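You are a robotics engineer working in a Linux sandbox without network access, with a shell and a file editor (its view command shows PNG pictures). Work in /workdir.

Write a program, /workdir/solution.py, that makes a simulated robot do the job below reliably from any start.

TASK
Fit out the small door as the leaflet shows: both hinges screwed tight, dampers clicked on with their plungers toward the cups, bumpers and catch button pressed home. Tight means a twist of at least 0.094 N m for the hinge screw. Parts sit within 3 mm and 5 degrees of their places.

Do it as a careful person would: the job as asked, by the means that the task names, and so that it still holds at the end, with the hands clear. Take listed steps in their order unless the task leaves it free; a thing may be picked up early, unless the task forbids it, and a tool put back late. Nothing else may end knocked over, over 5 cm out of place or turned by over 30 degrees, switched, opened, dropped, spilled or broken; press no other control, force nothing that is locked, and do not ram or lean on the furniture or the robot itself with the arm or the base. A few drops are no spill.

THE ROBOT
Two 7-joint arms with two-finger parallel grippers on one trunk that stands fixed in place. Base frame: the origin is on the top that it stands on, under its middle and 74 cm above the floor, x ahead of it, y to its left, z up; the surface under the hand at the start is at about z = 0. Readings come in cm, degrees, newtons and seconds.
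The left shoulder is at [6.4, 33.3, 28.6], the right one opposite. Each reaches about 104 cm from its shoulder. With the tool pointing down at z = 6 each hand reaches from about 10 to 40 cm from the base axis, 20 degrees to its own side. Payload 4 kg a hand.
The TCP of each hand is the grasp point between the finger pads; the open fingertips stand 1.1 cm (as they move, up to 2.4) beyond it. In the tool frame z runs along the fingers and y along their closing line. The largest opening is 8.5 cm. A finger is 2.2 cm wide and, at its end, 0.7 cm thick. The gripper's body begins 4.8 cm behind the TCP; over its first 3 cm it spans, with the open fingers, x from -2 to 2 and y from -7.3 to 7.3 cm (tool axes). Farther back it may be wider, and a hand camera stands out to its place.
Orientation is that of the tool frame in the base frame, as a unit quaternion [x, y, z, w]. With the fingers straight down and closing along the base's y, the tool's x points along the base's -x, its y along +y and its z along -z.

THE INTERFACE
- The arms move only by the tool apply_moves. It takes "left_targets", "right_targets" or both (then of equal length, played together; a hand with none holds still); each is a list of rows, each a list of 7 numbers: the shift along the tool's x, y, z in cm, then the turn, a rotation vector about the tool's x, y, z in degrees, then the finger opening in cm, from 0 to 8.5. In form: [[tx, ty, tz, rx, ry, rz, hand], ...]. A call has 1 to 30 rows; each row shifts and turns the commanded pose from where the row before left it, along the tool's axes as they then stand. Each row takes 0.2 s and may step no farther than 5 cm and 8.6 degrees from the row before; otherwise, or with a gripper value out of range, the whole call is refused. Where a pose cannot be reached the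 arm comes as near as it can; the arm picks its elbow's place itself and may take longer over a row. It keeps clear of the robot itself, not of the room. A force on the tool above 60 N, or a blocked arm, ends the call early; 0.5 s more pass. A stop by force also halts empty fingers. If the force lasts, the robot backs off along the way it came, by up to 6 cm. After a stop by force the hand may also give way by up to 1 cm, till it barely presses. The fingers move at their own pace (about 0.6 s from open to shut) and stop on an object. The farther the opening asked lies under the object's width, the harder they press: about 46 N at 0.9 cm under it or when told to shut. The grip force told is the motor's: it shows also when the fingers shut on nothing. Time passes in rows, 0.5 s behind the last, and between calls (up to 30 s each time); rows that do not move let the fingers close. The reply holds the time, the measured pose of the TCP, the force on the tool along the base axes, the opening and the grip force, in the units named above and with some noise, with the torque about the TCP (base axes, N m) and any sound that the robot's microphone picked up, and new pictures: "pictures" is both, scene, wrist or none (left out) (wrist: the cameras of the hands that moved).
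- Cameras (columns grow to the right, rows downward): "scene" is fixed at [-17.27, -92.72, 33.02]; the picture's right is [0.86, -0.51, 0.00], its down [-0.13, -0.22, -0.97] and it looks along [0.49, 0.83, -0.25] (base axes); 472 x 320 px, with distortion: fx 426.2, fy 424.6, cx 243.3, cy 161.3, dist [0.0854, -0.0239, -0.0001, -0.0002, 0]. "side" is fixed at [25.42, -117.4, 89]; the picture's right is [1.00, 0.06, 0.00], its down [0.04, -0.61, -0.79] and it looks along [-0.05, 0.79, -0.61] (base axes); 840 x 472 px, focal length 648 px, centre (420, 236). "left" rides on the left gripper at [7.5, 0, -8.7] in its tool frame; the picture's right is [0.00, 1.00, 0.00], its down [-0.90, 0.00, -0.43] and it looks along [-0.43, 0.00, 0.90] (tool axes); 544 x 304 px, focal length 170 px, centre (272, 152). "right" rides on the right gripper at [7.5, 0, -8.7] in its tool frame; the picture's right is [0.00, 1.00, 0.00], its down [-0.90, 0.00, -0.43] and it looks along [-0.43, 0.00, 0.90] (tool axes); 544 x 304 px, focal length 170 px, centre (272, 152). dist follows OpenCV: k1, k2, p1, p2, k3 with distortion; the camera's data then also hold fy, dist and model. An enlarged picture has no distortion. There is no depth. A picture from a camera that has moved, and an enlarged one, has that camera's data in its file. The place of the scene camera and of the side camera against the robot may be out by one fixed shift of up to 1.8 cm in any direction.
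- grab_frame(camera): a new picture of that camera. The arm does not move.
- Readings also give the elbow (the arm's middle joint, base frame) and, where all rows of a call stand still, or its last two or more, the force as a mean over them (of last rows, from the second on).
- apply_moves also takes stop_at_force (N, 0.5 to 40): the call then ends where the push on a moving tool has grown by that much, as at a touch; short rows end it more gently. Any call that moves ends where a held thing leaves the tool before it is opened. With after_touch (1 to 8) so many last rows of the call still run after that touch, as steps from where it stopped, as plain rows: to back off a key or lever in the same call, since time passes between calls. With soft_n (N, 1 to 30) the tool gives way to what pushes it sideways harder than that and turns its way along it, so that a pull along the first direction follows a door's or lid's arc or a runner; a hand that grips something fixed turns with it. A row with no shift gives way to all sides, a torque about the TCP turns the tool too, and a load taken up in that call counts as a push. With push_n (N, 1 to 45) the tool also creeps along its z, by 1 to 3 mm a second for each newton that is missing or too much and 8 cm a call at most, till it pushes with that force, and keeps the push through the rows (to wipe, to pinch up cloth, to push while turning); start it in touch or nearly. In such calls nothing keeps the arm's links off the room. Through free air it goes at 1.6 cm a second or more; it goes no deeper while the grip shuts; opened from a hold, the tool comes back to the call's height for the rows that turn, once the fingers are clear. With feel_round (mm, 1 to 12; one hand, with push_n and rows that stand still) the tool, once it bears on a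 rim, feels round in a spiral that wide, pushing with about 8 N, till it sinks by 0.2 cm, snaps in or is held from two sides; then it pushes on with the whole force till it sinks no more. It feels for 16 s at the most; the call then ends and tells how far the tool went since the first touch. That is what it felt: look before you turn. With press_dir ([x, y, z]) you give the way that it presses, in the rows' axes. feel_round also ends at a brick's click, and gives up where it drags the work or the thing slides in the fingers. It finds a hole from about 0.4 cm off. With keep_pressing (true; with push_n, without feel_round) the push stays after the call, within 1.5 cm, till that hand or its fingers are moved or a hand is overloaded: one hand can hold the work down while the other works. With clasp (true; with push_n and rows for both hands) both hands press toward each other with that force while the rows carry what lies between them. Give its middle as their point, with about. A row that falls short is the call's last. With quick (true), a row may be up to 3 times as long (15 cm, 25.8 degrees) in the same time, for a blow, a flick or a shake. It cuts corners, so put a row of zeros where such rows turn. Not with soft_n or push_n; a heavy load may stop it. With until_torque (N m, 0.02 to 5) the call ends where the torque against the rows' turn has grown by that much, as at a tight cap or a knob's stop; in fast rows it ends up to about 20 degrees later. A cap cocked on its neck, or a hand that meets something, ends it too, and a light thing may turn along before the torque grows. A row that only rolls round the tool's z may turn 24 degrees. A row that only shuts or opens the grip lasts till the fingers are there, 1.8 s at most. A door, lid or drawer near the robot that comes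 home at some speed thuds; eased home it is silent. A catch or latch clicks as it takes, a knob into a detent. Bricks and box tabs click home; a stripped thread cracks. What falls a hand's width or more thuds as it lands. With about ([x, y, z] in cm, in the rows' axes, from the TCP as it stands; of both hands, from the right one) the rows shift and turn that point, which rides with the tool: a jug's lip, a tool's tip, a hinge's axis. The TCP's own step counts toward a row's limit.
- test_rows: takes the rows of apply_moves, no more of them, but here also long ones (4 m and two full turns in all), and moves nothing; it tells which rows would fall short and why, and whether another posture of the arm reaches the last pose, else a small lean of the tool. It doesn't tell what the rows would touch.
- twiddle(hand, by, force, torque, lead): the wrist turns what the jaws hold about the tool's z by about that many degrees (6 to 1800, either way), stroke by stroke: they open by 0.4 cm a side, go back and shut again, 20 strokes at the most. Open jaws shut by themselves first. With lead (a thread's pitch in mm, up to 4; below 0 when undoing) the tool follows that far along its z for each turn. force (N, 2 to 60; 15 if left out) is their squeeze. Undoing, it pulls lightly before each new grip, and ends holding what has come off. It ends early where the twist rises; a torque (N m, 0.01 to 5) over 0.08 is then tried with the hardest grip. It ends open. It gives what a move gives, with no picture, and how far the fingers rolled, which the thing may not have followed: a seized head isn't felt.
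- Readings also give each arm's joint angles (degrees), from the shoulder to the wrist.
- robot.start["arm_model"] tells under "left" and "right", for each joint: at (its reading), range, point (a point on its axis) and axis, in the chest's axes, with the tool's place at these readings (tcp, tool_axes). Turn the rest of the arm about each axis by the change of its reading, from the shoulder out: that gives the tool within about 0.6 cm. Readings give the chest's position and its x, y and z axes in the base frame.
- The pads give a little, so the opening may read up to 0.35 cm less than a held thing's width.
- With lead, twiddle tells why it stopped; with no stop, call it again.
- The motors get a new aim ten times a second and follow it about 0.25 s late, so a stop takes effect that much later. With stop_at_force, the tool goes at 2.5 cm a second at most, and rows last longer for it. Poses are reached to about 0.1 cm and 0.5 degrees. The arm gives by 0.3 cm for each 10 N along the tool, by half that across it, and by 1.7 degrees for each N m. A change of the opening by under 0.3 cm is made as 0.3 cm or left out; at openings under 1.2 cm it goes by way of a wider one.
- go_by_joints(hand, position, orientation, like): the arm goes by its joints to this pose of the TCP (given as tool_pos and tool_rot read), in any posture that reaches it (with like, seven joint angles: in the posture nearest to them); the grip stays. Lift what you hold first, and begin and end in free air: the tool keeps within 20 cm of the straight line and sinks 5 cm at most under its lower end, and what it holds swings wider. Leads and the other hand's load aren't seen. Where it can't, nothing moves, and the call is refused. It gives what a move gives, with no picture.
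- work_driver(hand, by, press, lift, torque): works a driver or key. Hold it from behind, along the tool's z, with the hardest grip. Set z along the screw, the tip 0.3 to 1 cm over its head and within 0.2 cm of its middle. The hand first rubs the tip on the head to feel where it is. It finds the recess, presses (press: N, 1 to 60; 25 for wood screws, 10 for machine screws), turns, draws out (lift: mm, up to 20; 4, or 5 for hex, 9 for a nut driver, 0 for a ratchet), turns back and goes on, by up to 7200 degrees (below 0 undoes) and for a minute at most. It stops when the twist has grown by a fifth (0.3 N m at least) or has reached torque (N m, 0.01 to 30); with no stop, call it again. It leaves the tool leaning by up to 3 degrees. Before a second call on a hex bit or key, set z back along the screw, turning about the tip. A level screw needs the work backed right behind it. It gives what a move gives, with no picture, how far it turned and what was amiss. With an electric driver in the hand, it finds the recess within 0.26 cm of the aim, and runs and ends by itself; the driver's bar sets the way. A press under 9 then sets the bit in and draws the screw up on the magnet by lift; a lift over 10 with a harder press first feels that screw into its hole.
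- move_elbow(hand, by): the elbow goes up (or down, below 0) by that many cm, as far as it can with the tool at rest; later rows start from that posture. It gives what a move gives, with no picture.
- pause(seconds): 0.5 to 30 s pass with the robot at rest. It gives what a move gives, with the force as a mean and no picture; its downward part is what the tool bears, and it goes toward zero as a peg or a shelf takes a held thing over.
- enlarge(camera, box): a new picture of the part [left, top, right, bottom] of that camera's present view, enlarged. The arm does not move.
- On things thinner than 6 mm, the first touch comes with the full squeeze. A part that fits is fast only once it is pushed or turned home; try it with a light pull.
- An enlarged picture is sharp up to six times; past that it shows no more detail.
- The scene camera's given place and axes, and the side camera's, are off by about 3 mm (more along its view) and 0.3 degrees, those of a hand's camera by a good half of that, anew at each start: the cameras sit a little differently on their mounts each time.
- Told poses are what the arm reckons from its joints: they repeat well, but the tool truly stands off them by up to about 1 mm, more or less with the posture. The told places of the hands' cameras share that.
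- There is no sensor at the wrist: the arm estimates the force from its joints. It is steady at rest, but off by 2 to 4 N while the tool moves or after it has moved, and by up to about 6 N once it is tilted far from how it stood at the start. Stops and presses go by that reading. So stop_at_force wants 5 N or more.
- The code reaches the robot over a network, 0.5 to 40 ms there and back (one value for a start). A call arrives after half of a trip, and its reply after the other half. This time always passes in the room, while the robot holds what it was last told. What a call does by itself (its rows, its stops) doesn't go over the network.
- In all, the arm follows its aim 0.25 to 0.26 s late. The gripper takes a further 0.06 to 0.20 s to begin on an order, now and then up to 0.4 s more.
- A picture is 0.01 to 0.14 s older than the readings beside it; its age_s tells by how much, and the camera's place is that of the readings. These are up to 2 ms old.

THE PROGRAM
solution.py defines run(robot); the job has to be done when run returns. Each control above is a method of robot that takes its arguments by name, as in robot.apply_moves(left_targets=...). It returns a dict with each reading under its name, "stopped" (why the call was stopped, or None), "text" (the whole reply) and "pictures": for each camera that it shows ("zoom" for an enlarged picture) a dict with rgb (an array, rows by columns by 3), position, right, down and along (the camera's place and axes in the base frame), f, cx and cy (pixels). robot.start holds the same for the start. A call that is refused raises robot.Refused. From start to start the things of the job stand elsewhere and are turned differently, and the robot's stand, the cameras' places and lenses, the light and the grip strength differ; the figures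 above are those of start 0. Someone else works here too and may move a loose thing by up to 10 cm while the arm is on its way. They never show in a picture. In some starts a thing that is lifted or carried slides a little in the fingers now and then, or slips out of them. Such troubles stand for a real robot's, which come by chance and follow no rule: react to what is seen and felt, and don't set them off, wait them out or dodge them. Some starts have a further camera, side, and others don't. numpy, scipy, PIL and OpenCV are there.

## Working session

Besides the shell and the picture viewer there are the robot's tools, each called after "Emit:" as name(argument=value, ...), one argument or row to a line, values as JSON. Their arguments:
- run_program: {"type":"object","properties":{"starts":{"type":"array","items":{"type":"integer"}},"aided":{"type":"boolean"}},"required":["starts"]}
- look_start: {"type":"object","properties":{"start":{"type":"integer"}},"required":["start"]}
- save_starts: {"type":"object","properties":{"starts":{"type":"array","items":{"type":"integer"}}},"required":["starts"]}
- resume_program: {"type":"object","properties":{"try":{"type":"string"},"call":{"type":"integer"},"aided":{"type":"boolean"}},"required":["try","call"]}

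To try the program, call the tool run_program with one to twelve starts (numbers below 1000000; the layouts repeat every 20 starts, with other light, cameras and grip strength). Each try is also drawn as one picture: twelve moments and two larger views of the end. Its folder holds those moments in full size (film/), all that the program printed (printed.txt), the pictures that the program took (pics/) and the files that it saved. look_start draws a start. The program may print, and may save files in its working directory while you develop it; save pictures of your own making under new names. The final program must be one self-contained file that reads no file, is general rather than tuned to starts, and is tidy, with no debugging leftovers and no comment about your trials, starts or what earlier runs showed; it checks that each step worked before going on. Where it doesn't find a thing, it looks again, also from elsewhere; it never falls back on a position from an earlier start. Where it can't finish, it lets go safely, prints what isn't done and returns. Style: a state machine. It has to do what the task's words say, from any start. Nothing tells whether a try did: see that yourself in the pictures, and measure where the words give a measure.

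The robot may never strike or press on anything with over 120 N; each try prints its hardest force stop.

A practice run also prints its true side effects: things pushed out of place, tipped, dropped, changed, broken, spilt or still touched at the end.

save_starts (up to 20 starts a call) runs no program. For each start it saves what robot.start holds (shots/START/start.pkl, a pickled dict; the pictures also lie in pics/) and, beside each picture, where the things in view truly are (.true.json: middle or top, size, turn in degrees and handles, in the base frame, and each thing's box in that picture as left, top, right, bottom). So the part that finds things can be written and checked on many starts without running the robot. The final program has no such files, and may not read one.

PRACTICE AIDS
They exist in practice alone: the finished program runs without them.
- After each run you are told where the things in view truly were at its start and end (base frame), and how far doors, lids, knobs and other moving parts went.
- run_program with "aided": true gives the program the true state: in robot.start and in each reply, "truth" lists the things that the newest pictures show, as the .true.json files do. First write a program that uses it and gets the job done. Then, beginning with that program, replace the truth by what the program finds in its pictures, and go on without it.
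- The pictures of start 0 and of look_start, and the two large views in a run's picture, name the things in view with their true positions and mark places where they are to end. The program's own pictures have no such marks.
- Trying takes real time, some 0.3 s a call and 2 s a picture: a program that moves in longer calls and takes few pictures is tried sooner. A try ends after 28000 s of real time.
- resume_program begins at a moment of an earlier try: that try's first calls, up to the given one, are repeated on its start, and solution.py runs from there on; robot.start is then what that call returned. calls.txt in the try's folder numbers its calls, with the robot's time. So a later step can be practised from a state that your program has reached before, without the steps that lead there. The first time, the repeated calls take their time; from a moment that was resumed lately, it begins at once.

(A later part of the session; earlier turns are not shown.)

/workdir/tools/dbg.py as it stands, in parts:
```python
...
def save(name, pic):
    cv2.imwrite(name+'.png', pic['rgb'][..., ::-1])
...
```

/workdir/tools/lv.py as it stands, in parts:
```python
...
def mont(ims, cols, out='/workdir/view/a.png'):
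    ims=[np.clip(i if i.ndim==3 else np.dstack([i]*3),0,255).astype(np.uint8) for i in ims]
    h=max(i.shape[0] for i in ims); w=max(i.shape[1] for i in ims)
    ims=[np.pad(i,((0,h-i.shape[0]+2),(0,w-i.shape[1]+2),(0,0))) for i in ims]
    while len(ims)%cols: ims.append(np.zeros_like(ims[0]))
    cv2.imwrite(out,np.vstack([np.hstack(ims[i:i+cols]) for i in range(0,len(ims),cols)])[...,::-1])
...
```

```bash
cd /workdir; cat src/l_fit.py src/l_screw.py
```

```text
# ----------------------------------------------------------------------------- fitting things to the door

class Place:
    """Where a thing goes: a seat on the door or on the hinge of another place, the marks there
    that the camera aims by, and the step from the seat to a face that the thing can be tapped on."""

    def __init__(self, name, number, hinge, seat, marks, tap, peg=None):
        self.name, self.label, self.hinge, self.seat, self.tap, self.peg = name, f"{name} {number}", hinge, seat, tap, peg
        self.key, self.base = f"fitted {self.label}", hinge.key if hinge else "door"
        self.marks, self.yaws = np.atleast_2d(marks), range(0, 360, 20 if peg else 360)

    def above(self, height):
        """The place for a tool that works so high above the seat, and may be turned any way."""
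        twin = copy(self)
        twin.seat, twin.yaws = self.seat.raised(height), range(0, 360, 20)
        return twin


def leaflet_places():
    """The places in the leaflet's order. A small part's seat is where its tip is level with the door's face."""
    def in_door(peg, number, hole):
        return Place(peg.name, number, None, Pose(hole + peg.tip * UP), hole, (0.0, -1.9, 0.0), peg)

    hinges = [Place("hinge", k + 1, None, Pose(HINGE_SEATS[k] + FLANGE * UP, rot_z(-90.0)),
                    SCREW_HOLES[2 * k:2 * k + 2], (0.0, 5.0, 1.13)) for k in range(2)]
    screws = [Place("screw", 2 * k + j + 1, hinges[k], Pose(hole + (SCREW.tip - FLANGE) * UP),
                    [hole, hole, -hole, CUP], (-3.5, 0.0, 0.0), SCREW) for k in range(2) for j, hole in enumerate(FLANGE_HOLES)]
    dampers = [Place("damper", k + 1, hinges[k], Pose((4.9, 0.0, 2.87), rot_z(180.0)),
                     [*FLANGE_HOLES, (7.2, 0.0, ARM_TOP)], (0.0, 0.96, 0.64)) for k in range(2)]
    bumpers = [in_door(BUMPER, k + 1, hole) for k, hole in enumerate(BUMPER_HOLES)]
    return hinges + screws + dampers + bumpers + [in_door(BUTTON, 1, BUTTON_HOLE)]


PRESSES = (15.0, 25.0, 35.0, 45.0)
ASKEW = 9.0               # the most that a loose hinge may be turned in its cup
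PEG_DEPTH = 0.9           # how far a bumper or button goes into its hole
CLICK = 0.15              # how far above its home a push fit begins to hold


def round_about(pose):
    """A tool pose, and where else to try when a thing does not go in there; first along the closing line."""
    across = heading(pose.rot[:, 1])
    return [pose] + [pose.shifted(reach * level(across + way + 30.0 * (number % 2)))
                     for number, reach in enumerate((0.1, 0.17, 0.2)) for way in (0, 180, 60, 240, 120, 300)]


def side_to_side(pose):
    """A tool pose, and others to either side of it along the closing line."""
    return [pose.shifted(reach * level(heading(pose.rot[:, 1]))) for reach in (0.0, 0.12, -0.12, 0.24, -0.24, 0.36, -0.36,
                                                                               0.06, -0.06, 0.18, -0.18)]


class Fitter(Handler):
    """Fits what a hand holds to its place."""

    def __init__(self, robot):
        super().__init__(robot)
        self.fast = set()       # the labels of the places where the thing is screwed tight or snapped home

    def seats(self, place):
        base = self.things[place.base].pose if place.base in self.things else self.seats(place.hinge)[0]
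        return [(base @ place.seat).nudged(turned=(0.0, 0.0, yaw)) for yaw in place.yaws]

    def in_the_way(self, place):
        """The loose things that lie too near a place to be left there."""
        solid = place.peg.solid if place.peg else DAMPER if place.hinge else HINGE
        filled = boxes_of([Body(solid, self.seats(place)[0])])
        return [thing for thing in self.room.loose if gaps(boxes_of([thing]), filled, 3.0).min() < 2.3]

    def bring(self, hand, place, grasp, step):
        """Takes the hand to a step off a place, in the axes of its base.
        Gives the function that tells the tool's pose at the seat."""
        base = self.things[place.base]
        for _, pose in self.seatings(self.use(hand), grasp, self.seats(place), DOOR_TOP)[:8]:
            if hand.travel(pose.shifted(base.pose.rot @ step)):
                hand.check_load()
                seat = base.pose.inverse() @ pose @ grasp.tool.inverse()
                return lambda: base.pose @ seat @ grasp.tool
        raise Stuck(f"the {hand.name} hand can't get to the place of {place.label}")

    def tap(self, hand, place, seated):
        """Feels for the face beside a place. Gives a tool pose at which the load's lowest point is at height 0."""
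        pose = seated().shifted(self.things[place.base].pose.rot @ place.tap)
        face = (pose @ hand.load.pose).at(hand.held.whole.corners)[:, 2].min()
        hand.go(pose.raised(1.8))
        hand.line(pose.raised(0.7), 0.3, stop_at_force=8.0)
        if hand.feel(pose, 0.8) is None:
            raise Failed(f"the {hand.held.name} does not stand out of the fingers")
        touch = hand.touch.raised(-face)
        hand.move(hand.goal.raised(1.5))
        return touch

    def locate(self, place, view):
        """Corrects where the door is by a close view of a place on it; tells whether the view shows that place."""
        base, door = self.things[place.base], self.things["door"].pose
        if base.solid is HINGE:
            pose, score = fit_seated_hinge(view, base.pose, [body for body in self.room.fittings if body is not base])
            unmoved = np.linalg.norm(pose.pos - base.pose.pos) < 0.35 and abs(wrap(pose.yaw - base.pose.yaw)) < 3.0
            square = score > (0.7 if unmoved else 1.0) * CLEAR and abs(wrap(pose.yaw - self.seats(place.hinge)[0].yaw)) < ASKEW
            if square:
                self.place_door(door.shifted((pose.at(CUP) - self.seats(place.hinge)[0].at(CUP)) * (1.0, 1.0, 0.0)))
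                base.pose = pose
            return square
        marks = door.at(place.marks)
        holes = np.vstack([find_holes(view, DOOR_TOP, marks.mean(0), 4.5, cap) for cap in (255.0, 130.0, 85.0, 55.0)])
        ours, theirs = pair_up(marks, holes, 1.0)
        if len(ours) == len(marks):
            change = fit_flat(marks, holes[theirs])
            turned = abs(change.yaw) > 0.8
            self.place_door(change @ door if turned else door.shifted(holes[theirs].mean(0) - marks.mean(0)))
        return len(ours) == len(marks)

    def sight(self, hand, place, seated, heights):
        """Looks at a place past the load, and finds the door anew if the place is not there."""
        for attempt in range(3):
            marks = self.things[place.base].pose.at(place.marks)
            around = np.vstack([ring(*mark, 0.8 + 0.4 * attempt, 8)[0] for mark in marks])
            hand.peek(seated(), around, np.array(heights) + 1.5 * attempt)
            shown = [around, hand.goal.at(hand.load.pose.at(hand.held.whole.middles))]
            view = hand.look(np.vstack(shown), 1.1, 40.0)
            hand.check_load()
            if self.locate(place, view):
                return view
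            if attempt == 1:
                self.find_door_again(hand)
        screws = self.room.named("fitted screw")
        if place.hinge and all(np.linalg.norm(screw.pose.pos - marks.mean(0)) > 8.0 for screw in screws):
            raise self.missed(place.hinge, "has moved in its cup")
        raise Failed(f"the place of {place.label} is not to be seen")

    def show(self, hand):
        """A view of the load against the door's plain face."""
        door, tip = self.things["door"].pose, hand.load.pose.at(hand.held.whole.middles[0])
        spots = [door.at((x, y, 0.0)) for x, y in product((0.0, -6.0, 6.0), (1.0, 4.0))]
        spots.sort(key=lambda spot: any(np.linalg.norm(spot - other.pose.pos) < 5.0 for other in self.room.loose))
        for spot, rot in product(spots, (aim(lean_and_yaw(hand.goal.rot)[1]), hand.goal.rot)):
            pose = Pose(spot - rot @ (tip + 12.0 * unit(tip - CAMERA.pos)), rot)
            if hand.kin.reaches([pose])[0] and hand.spare([pose], None, hand.load)[0] > 0.5 and hand.travel(pose):
                break
        view = hand.look(hand.goal.at(hand.load.pose.at(hand.held.whole.corners)), 1.4)
        hand.check_load()
        return view

    def take_aim(self, hand, place):
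        """Brings the load above its place, finds how it sits in the hand, and gives the tool's pose at the seat."""
        seated = self.bring(hand, place, hand.grasp, place.tap + 2.5 * UP)
        for _ in range(3):
            self.sight(hand, place, seated, (2.5, 4.0, 6.0) if place.name == "hinge" else (1.3, 2.2, 3.5))
            touch = self.tap(hand, place, seated)
            tool, score = fit_held(hand.held.whole, hand.grasp, self.show(hand), hand.held.play, touch)
            if score < (FAINT if place.peg else CLEAR):
                raise Failed(f"the {hand.held.name} does not sit in the hand as it should")
            turned = np.linalg.norm(to_vector(tool.rot.T @ hand.grasp.tool.rot))
            hand.grasp.tool = tool
            if turned < 6.0:
                break
        step = (2.6 if place.name == "hinge" else 1.8) * UP
        if not any(hand.travel(seated().shifted(step), loose) for loose in (False, True)):
            seated = self.bring(hand, place, hand.grasp, step)
        return seated()

    def sink(self, hand, probes, above, beyond, proud, firm=0.26):
        """Lowers the load from above one pose after another, until it snaps home
        or stops less than so proud of the pose. Gives the pose at which it did."""
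        hand.snapped = False
        for probe in probes:
            hand.move(probe.raised(above))
            short = hand.feel(probe, beyond, firm=firm, step=min(0.15, firm / 2))
            hand.check_load()
            if short is None or short < proud or hand.snapped:
                return probe
            hand.move(hand.goal.raised(max(probe.pos[2] + above - hand.goal.pos[2], 0.2)))
        raise Failed(f"the {hand.held.name} does not go in")

    def note(self, place, solid, height=0.0):
        """Takes note of a thing at its place."""
        body = self.things[place.key] = Body(solid, self.seats(place)[0].raised(height))
        return body

    def missed(self, place, how):
        """Takes note that a thing is not at its place after all, and gives the trouble to raise."""
        body = self.things.pop(place.key)
        return Lost(Loose(place.name, body.solid, body.pose, DOOR_TOP), body.pose.at(body.solid.middles[0]), how)

    def fit_hinge(self, hand, place):
        self.sink(hand, round_about(self.take_aim(hand, place)), 1.6, 0.3, 0.6, 0.45)
        self.let_go(hand)
        hinge = self.note(place, HINGE)
        view = hand.look(hinge.pose.at(HINGE.corners), 0.5, 35.0)
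        pose, score = fit_seated_hinge(view, hinge.pose, [])
        if score < CLEAR or np.linalg.norm(pose.pos - hinge.pose.pos) > 0.4 or abs(wrap(pose.yaw - hinge.pose.yaw)) > ASKEW / 2:
            raise self.missed(place, "does not sit in its cup")
        hinge.pose = pose

    def fit_screw(self, hand, place):
        """Sets a screw through the flange, and starts it in the hole below so that its thread holds it against a tug.
        The loose hinge turns in its cup as the stem draws it square, and to either side of that."""
        self.sink(hand, round_about(self.take_aim(hand, place)), 0.75, 0.45, 0.13, 0.21)
        square, entry, tool = self.seats(place.hinge)[0], hand.goal @ hand.load.pose, hand.grasp.tool
        hole, floor = (square @ place.seat).pos, hand.goal.pos[2]
        way = unit(np.cross(UP, hole - square.at(CUP)))
        for aside in (hole - self.seats(place)[0].pos) @ way + np.array([0.0, 0.13, -0.13, 0.26, -0.26, 0.0]):
            probe = entry.shifted(aside * way)
            hand.line(probe @ tool)
            hand.play([probe.nudged(-0.15 * UP, -angle * UP) @ tool for angle in (0.0, 8.0, 16.0)])
            held = hand.pose.pos[2] < floor + 0.12 and hand.tug()
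            hand.line(hand.goal.raised(floor - hand.goal.pos[2]))
            hand.check_load()
            if held:
                self.let_go(hand)
                self.note(place, SCREW.solid)
                head, score = fit_standing(SCREW, probe, hand.look(probe.pos, 2.2))
                if score - 0.3 * np.linalg.norm(head.pos - probe.pos) < 0.5 * FAINT:
                    raise self.missed(place, "has fallen out of its hole")
                return
        hand.line(entry @ tool)
        hand.line(hand.goal.raised(1.0), 0.15)
        raise Failed("the screw does not take hold")

    def fit_damper(self, hand, place):
        """Sets a damper astride its hinge's arm."""
        self.sink(hand, side_to_side(self.take_aim(hand, place)), 1.1, 0.0, 0.33)
        self.let_go(hand)
        self.note(place, DAMPER, CLICK)

    def fit_peg(self, hand, place):
        """Sets a bumper or button in its hole."""
        self.sink(hand, round_about(self.take_aim(hand, place).raised(-0.6)), 1.05, 0.0, 0.3)
        self.let_go(hand)
        body = self.note(place, place.peg.solid, CLICK - PEG_DEPTH)
        if fit_standing(place.peg, body.pose, hand.look(body.pose.pos, 2.2))[1] < FAINT:
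            raise self.missed(place, "does not stand in its hole")

    def dropped_in(self, place):
        """Looks whether a small part that was lost stands in the hole of a place, and takes note of it if so."""
        height = 0.0 if place.hinge else CLICK - PEG_DEPTH
        view = self.closer(self.seats(place)[0].pos, 21.0, 5.0, 25.0)
        if view and place.hinge:
            self.locate(place, view)
        there = view and fit_standing(place.peg, self.seats(place)[0].raised(height), view)[1] > 2.0 * FAINT
        return there and self.note(place, place.peg.solid, height)

    def press_home(self, place):
        """Presses a damper, bumper or button home with the shut fingertips. One that does not snap counts as loose again."""
        top = place.above((place.peg.top - PEG_DEPTH if place.peg else 0.0) + 0.6)
        ways = [(cost + 0.2 * pitch, hand, tips) for pitch in (0.0, 15.0, 30.0) for hand in self.hands
                for tips in [Grasp(aim(0.0, pitch), np.zeros(3), PAD * np.sign(pitch), 0.0, 0.0, 0.0)]
                for cost, _ in self.seatings(hand, tips, self.seats(top), DOOR_TOP) or [(99.0, None)]]
        _, hand, tips = min(ways, key=lambda way: way[0])
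        hand.grip(0.0)
        home = self.bring(hand, top, tips, 1.5 * UP)().raised(-0.6)
        hand.move(home.raised(1.0))
        hand.snapped = False
        if hand.feel(home, 0.3) is None:
            hand.move(home.raised(2.5))
            raise self.missed(place, "is not at its place")
        hand.press(PRESSES)
        hand.move(hand.goal.raised(2.5))
        if not hand.snapped:
            pose = self.things.pop(place.key).pose
            self.room.loose.append(Part(place.peg, pose, 0.0, DOOR_TOP) if place.peg else Damper(pose, self.room))
            raise Failed(f"{place.label} does not snap home")


# ----------------------------------------------------------------------------- driving the screws

RECESS = 0.35             # how deep the bit sits in a screw's head
THREAD = 1.05             # how far a screw goes in from where it stands
DOOR_MIDDLE = Place("screwdriver", 1, None, Pose((0.0, 2.0, 0.0)), np.zeros(3), np.zeros(3)).above(DRIVER_LENGTH)


class Screwer(Fitter):
    """Works the electric screwdriver, with the right hand."""

    def __init__(self, robot):
        super().__init__(robot)
        self.begun = set()      # the places of the screws that have been worked on
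        self.stand = None       # how the screwdriver stood in its block when it was first taken

    def take_driver(self):
        if "driver" not in self.things:
            self.find_drivers()
        driver = self.things["driver"]
        grasps = [grasp for _, hand, grasp in self.rated(driver, driver.grasps()) if hand is self.right]
        if not grasps:
            raise Lost(driver, driver.pose.pos, "can't be grasped where it seems to be")
        self.pick(self.right, driver, grasps[0])
        self.stand = self.stand or driver.pose

    def tap_driver(self, place, seated):
        """Corrects how far the screwdriver hangs out of the hand, and tells how far it has slid down."""
        hand = self.right
        touch = self.tap(hand, place, seated)
        slid = (touch @ hand.load.pose).at((0.0, 0.0, -DRIVER_LENGTH))[2]
        hand.grasp.tool = hand.grasp.tool.raised(slid)
        return slid

    def gauge_driver(self):
        """Corrects how the screwdriver leans in the hand by where its tip is seen."""
        hand, hold = self.right, self.right.load.pose
        pivot, guess = hold.at(hand.grasp.point), hold.at((0.0, 0.0, -DRIVER_LENGTH))
        tip = find_bit(hand.look(hand.goal.at(guess - (0.8, 0.0, 0.0)), 2.6), guess)
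        if tip is None:
            raise Failed("the screwdriver's tip is not to be seen")
        rot = from_vector(swing(guess - pivot, tip - pivot))
        hand.grasp.tool = Pose(pivot + rot @ (hold.pos - pivot), rot @ hold.rot).inverse()

    def check_driver(self, place):
        """Finds how the screwdriver sits in the hand, beside a place. Gives the function that tells the tool's pose there."""
        hand = self.right
        seated = self.bring(hand, place, hand.grasp, place.tap + 4.0 * UP)
        self.tap_driver(place, seated)
        hand.move(hand.goal.raised(1.2), 1.2)
        self.gauge_driver()
        return seated

    def drive(self, place):
        """Drives a screw that stands in its hole until the twist rises with its head down on the flange."""
        hand, screw = self.right, self.things[place.key]
        over = place.above(SCREW.top + DRIVER_LENGTH)
        over.tap = (-5.5, 0.0, -SCREW.length)
        seated = self.check_driver(over)
        view = self.sight(hand, over, seated, (1.5, 3.0))
        seat = self.seats(place)[0]
        depths = (0.0, 0.35, 0.7, THREAD) if place in self.begun else (0.0,)
        heads = [fit_standing(SCREW, seat.raised(-depth), view) for depth in depths]
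        head, score = max(heads, key=lambda head: head[1] - np.linalg.norm((head[0].pos - seat.pos)[:2]))
        aside = (head.pos - seat.pos) * (1.0, 1.0, 0.0)
        pose = seated().shifted(aside * (score > FAINT))
        unsure = place in self.begun or score <= FAINT or np.linalg.norm(aside) > 0.2
        hand.go(pose.raised(1.6))
        felt = hand.feel(pose, RECESS + 0.3 + depths[-1] if unsure else -0.6, step=0.2)
        if felt is not None:
            pose = pose.raised(felt + 0.15)
        hand.move(pose.raised(0.6))
        if felt is None and unsure:
            raise self.missed(place, "is not to be felt in its hole")
        self.begun.add(place)
        reply = hand.take(self.robot.work_driver(hand=hand.name, by=3600, press=15, lift=4, torque=0.3))
        sunk = seated().pos[2] - hand.pose.pos[2] - RECESS
        hand.play([hand.goal @ Pose(np.zeros(3), rot_z(-1.0 * k)) for k in (1, 2, 3)])
        hand.line(hand.goal.backed(1.2), 0.3)
        hand.line(hand.goal.raised(2.0), 1.0)
        if sunk < THREAD - 0.3:
            sunk += self.tap_driver(over, seated)
        if "twist has grown" not in str(reply["stopped"]) or sunk < THREAD - 0.3:
            raise Failed(f"{place.label} is not tight")
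        screw.pose = seat.raised(-THREAD)

    def return_driver(self):
        hand = self.right
        stand = self.stand or hand.held.pose
        if hand.grasp.failures:
            self.check_driver(DOOR_MIDDLE)
        pose = stand @ hand.grasp.tool
        self.use(hand).go(pose.raised(9.0))
        self.sink(hand, round_about(pose.raised(5.5)), 1.6, 0.0, 0.3)
        hand.line(pose.raised(0.5), 0.6, stop_at_force=12.0)
        hand.feel(pose, 0.5)
        self.let_go(hand)
        self.things["driver"] = Driver(stand)
```

```bash
cd /workdir; cat > /tmp/mont.py <<'E'
from PIL import Image, ImageDraw
import sys
d=sys.argv[1]; ids=sys.argv[2:]
W,H=400,300
im=Image.new('RGB',(W*4,H*((len(ids)+3)//4)))
for k,i in enumerate(ids):
    p=Image.open(f'{d}/pics/{i}_zoom.png').convert('RGB'); p.thumbnail((W,H)); ImageDraw.Draw(p).text((3,3),i,fill=(255,255,0))
    im.paste(p,(W*(k%4),H*(k//4)))
im.save('/tmp/mont.png')
E
python3 /tmp/mont.py runs/059_start4003 1345 1423 1438 1455 1490 1506 1507 1522 1531 1535 1540 1544 1549 1554 1558 1563 1600 1604 1612 1616; sed -n 1425,1462p runs/059_start4003/calls.txt | awk '{printf "%s:%s:%s  ", $1,$2,$4}'; cat src/e_door.py; grep -n "def fit_door" -A32 src/*.py | cut -d- -f3-; sed -n 150,204p src/i_room.py
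```

```text
1425:1667.0:apply_moves  1426:1668.5:apply_moves  1427:1669.4:apply_moves  1428:1670.1:apply_moves  1429:1670.8:apply_moves  1430:1671.5:apply_moves  1431:1672.2:apply_moves  1432:1673.3:apply_moves  1433:1674.8:apply_moves  1434:1674.9:test_rows  1435:1677.8:apply_moves  1436:1677.9:test_rows  1437:1678.8:apply_moves  1438:1679.8:pause  1439:1679.8:enlarge  1440:1679.8:enlarge  1441:1680.6:test_rows  1442:1681.5:apply_moves  1443:1682.8:apply_moves  1444:1683.5:apply_moves  1445:1684.2:apply_moves  1446:1684.9:apply_moves  1447:1685.6:apply_moves  1448:1686.3:apply_moves  1449:1687.0:apply_moves  1450:1687.7:apply_moves  1451:1689.1:apply_moves  1452:1689.2:test_rows  1453:1690.9:apply_moves  1454:1691.9:pause  1455:1691.9:enlarge  1456:1692.0:test_rows  1457:1693.5:apply_moves  1458:1693.5:test_rows  1459:1698.4:apply_moves  1460:1704.8:go_by_joints  1461:1704.8:test_rows  1462:1706.2:apply_moves  

# ----------------------------------------------------------------------------- the door

def grey(rgb):
    return np.asarray(rgb, np.float32).mean(2)


def find_holes(view, height, centre, reach, cap=255.0):
    """Dark dots of a drilled hole's size on a plain light face. A cap on the brightness evens out shadows."""
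    plan = Plan(view, height, centre, reach, np.clip(0.7 / view.scale(np.r_[centre[:2], height]), 0.02, 0.06))
    light = np.minimum(grey(plan.rgb), cap)
    radius = HOLE_RADIUS / plan.step
    ratio = light / np.maximum(cv2.morphologyEx(light, cv2.MORPH_CLOSE, disc(1.7 * radius)), 1.0)
    count, _, stats, centres = cv2.connectedComponentsWithStats(((ratio < 0.68) & plan.seen).astype(np.uint8))
    holes, half = [], int(2.2 * radius) + 1
    rows, columns = np.mgrid[-half:half + 1, -half:half + 1]
    for (_, _, width, tall, area), (column, row) in zip(stats[1:], centres[1:]):
        c, r = int(round(column)), int(round(row))
        window = np.s_[max(r - half, 0):r + half + 1, max(c - half, 0):c + half + 1]
        if not 0.45 < area / (np.pi * radius ** 2) < 1.7 or max(width, tall) > 3.2 * radius or ratio[window].shape != rows.shape:
            continue
        away = np.hypot(columns + c - column, rows + r - row) / radius
        if not plan.seen[window][away < 1.5].all() or np.percentile(ratio[window][(away > 1.6) & (away < 2.2)], 10) < 0.85:
            continue
        weight = np.clip((0.88 - ratio[window]) / 0.35, 0, 1) * (away < 1.6)
        holes.append(plan.point(c + (weight * columns).sum() / weight.sum(), r + (weight * rows).sum() / weight.sum()))
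    return np.array(holes).reshape(-1, 3)


def fit_flat(model, seen):
    """The level pose that lays model points onto seen ones."""
    a, b = model - model.mean(0), seen - seen.mean(0)
    rot = rot_z(np.degrees(np.arctan2(np.sum(a[:, 0] * b[:, 1] - a[:, 1] * b[:, 0]), np.sum(a[:, :2] * b[:, :2]))))
    return Pose(seen.mean(0) - rot @ model.mean(0), rot)


def pair_up(expected, seen, within):
    """Indices of expected points and of the seen ones that lie near them."""
    if len(seen) == 0:
        return np.zeros(0, int), np.zeros(0, int)
    apart = np.linalg.norm(expected[:, None, :2] - seen[None, :, :2], axis=2)
    found = np.nonzero(apart.min(1) < within)[0]
    return found, apart.argmin(1)[found]


def match_door(holes, least=5, within=0.4):
    """The door's pose from the pattern of its holes, or None."""
    best, best_score = None, least - 1.0
    spans = np.linalg.norm(holes[:, None] - holes[None], axis=2)
    for i in range(len(DOOR_HOLES)):
        for j in range(i):
            span = np.linalg.norm(DOOR_HOLES[i] - DOOR_HOLES[j])
            for pair in np.argwhere(np.abs(spans - span) < within) if span > 10 else ():
                guess = fit_flat(DOOR_HOLES[[i, j]], holes[pair])
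                ours, theirs = pair_up(guess.at(DOOR_HOLES), holes, within)
                if len(ours) >= least and np.ptp(DOOR_HOLES[ours, 1]) > 1:
                    door = fit_flat(DOOR_HOLES[ours], holes[theirs])
                    score = len(ours) - np.linalg.norm(door.at(DOOR_HOLES[ours]) - holes[theirs], axis=1).mean()
                    if score > best_score:
                        best, best_score = door, score
    return best


def calibrate(views, door):
    """A camera's mount and the door's pose, from views of the door's holes out of several tool poses."""
    sights = []
    for view in views:
        holes = find_holes(view, door.pos[2], door.pos, 19.0)
        ours, theirs = pair_up(door.at(DOOR_HOLES), holes, 0.9)
        if len(ours):
            sights.append((view, DOOR_HOLES[ours], view.pixels(holes[theirs])))
    if len(sights) < 3:
        raise Failed("too few views of the door's holes")

    def unpack(x):
        return Pose(x[:3], from_vector(x[3:6])), Pose(door.pos + x[6:9], rot_z(door.yaw + x[9]))

    def misses(x):
        mount, placed = unpack(x)
        out = [x[:3] / 0.15, x[3:6] / 0.18, x[8:9] / 0.1]
        for view, model, pixels in sights:
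            view.camera = view.told @ mount
            miss = (view.on_plane(pixels, placed.pos[2]) - placed.at(model))[:, :2]
            out += [(miss - miss.mean(0)).ravel() / 0.04, miss.mean(0) / 0.04]
        return np.concatenate(out)

    fit = least_squares(misses, np.zeros(10), loss="soft_l1", f_scale=2.0)
    return (*unpack(fit.x), 0.04 * np.sqrt(np.mean(fit.fun[7:] ** 2)))


def whiteness(view, door):
    """The colour that the door's white face has in a view."""
    face = view.cover([door.at(corners(span(13.0), (-5.0, 8.0), (0.0,)))]) & view.unhidden
    return np.median(view.tones[face], axis=0)[1:]
src/g_find.py:133:def fit_door(view, guess, known):
    """The door's pose from its outline, or None."""
    evidence = colourless(view, view.scale(guess.pos))
    poses = [guess.nudged(turned=(0.0, 0.0, yaw)) for yaw in range(-40, 41, 2)]
    score, pose = search(view, evidence, DOOR, poses, 32.0, 0.3, 1.5, known)[0]
    return fit(DOOR, slide(pose), (0.5, 0.5, 2.5), [Sight(view, evidence, known, 0.5)])[0] if score > 300.0 else None
        for pose in poses:
            if any(np.linalg.norm((pose.pos - column.pose.pos)[:2]) < 13.0 for column in self.room.fixed[2:]):
                self.other.park()
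                verdict = self.rehearse([pose])
                if "no clear posture" in verdict and ("robot's body" in verdict or "other arm" in verdict):
                    return False
        return True

    def view_cost(self, pose, points):
        """How badly the camera sees some points from a tool pose."""
        eye = pose.at(CAMERA.pos)
        hidden = np.any([body.hides(eye, points) for body in self.room.fittings + self.room.grounds], axis=0).mean()
        return 6.0 * hidden + 0.06 * max(0.0, np.linalg.norm(swing(UP, eye - points.mean(0))) - 30.0)

    def strain(self, poses):
        """How near to their limits some poses take the joints; 100 where they are out of easy reach."""
        joints = self.kin.posture(poses)[0]
        strain = np.sum((joints[..., 3:] / (141.0, 163.0, 110.0, 163.0)) ** 4, axis=-1) + [[0.0], [0.5]]
        return np.where(self.kin.reaches(poses), np.where(self.kin.easy(joints), strain, 100.0).min(0), 100.0)

    def effort(self, a, b):
        return np.linalg.norm(b.pos - a.pos) / 4.0 + np.linalg.norm(to_vector(b.rot @ a.rot.T)) / 8.0

    def leg(self, a, b, joints, flipped, spares, loose):
        """The poses from a to b (none where both are high enough to go by the joints) and the joints
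        at the end; None where the way is barred. It needs some room to spare at each end, and
        unless loose, the elbow has to stay up."""
        long_load = self.load is not None and self.load.solid is DRIVER_IN_HAND
        if min(a.pos[2], b.pos[2]) > 29.0 and not long_load:
            postures = self.kin.posture([b])[0][:, 0][::-1 if flipped else 1]
            easy = postures[self.kin.easy(postures)]
            if self.kin.reaches([b])[0] and (easy[0, 5] * joints[5] > 0.0 or min(a.pos[2], b.pos[2]) > 35.0):
                return [], easy[0]
        leg = None if flipped else self.kin.lead(joints, a, b, loose)
        if leg is None or (abs(leg[1][2]) > max(40.0, abs(joints[2]) + 10.0) and not (long_load or loose)):
            return None
        close = [pose for p, q in zip([a] + leg[0], leg[0]) for pose in between(p, q, 0, 2.0, 4.0)]
        away = np.linalg.norm([[pose.pos - end.pos for end in (a, b)] for pose in close], axis=2)
        wanted = np.where(away < 9.0, spares, np.maximum(spares, 0.3)).min(1)
        return leg if np.all(self.spare(close, max(self.opening, self.gap), self.load) > wanted) else None

    def way_to(self, goal, loose):
        """The legs (poses, joints at the end, end) that lead to a goal through free air, or None."""
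        nodes = [self.goal, goal, self.hub]
        for end in nodes[:2]:
            upright = aim(lean_and_yaw(end.rot)[1])
            nodes += [Pose(np.r_[end.pos[:2], height], upright) for height in (20.0, 31.0, 44.0)]
            nodes += [end.raised(5.0), end.raised(13.0), end.backed(9.0).raised(1.0),
                      end.raised(max(30.0 - end.pos[2], 2.0))]
        nodes += self.trail * loose + [end.raised(max(36.0 - end.pos[2], 3.0)) for end in nodes[:2]]
        wanted = np.full(len(nodes), 0.2 if loose else 0.8)
        wanted[:2] = np.minimum(self.spare(nodes[:2], max(self.opening, self.gap), self.load) - 0.15, wanted[:2])
        queue, done, count = [(0.0, 0, 0.0, 0, 0, [], self.joints)], set(), 0
        while queue and wanted[1] > TOUCHING - 0.3:
            _, _, cost, last, index, legs, joints = heapq.heappop(queue)
```

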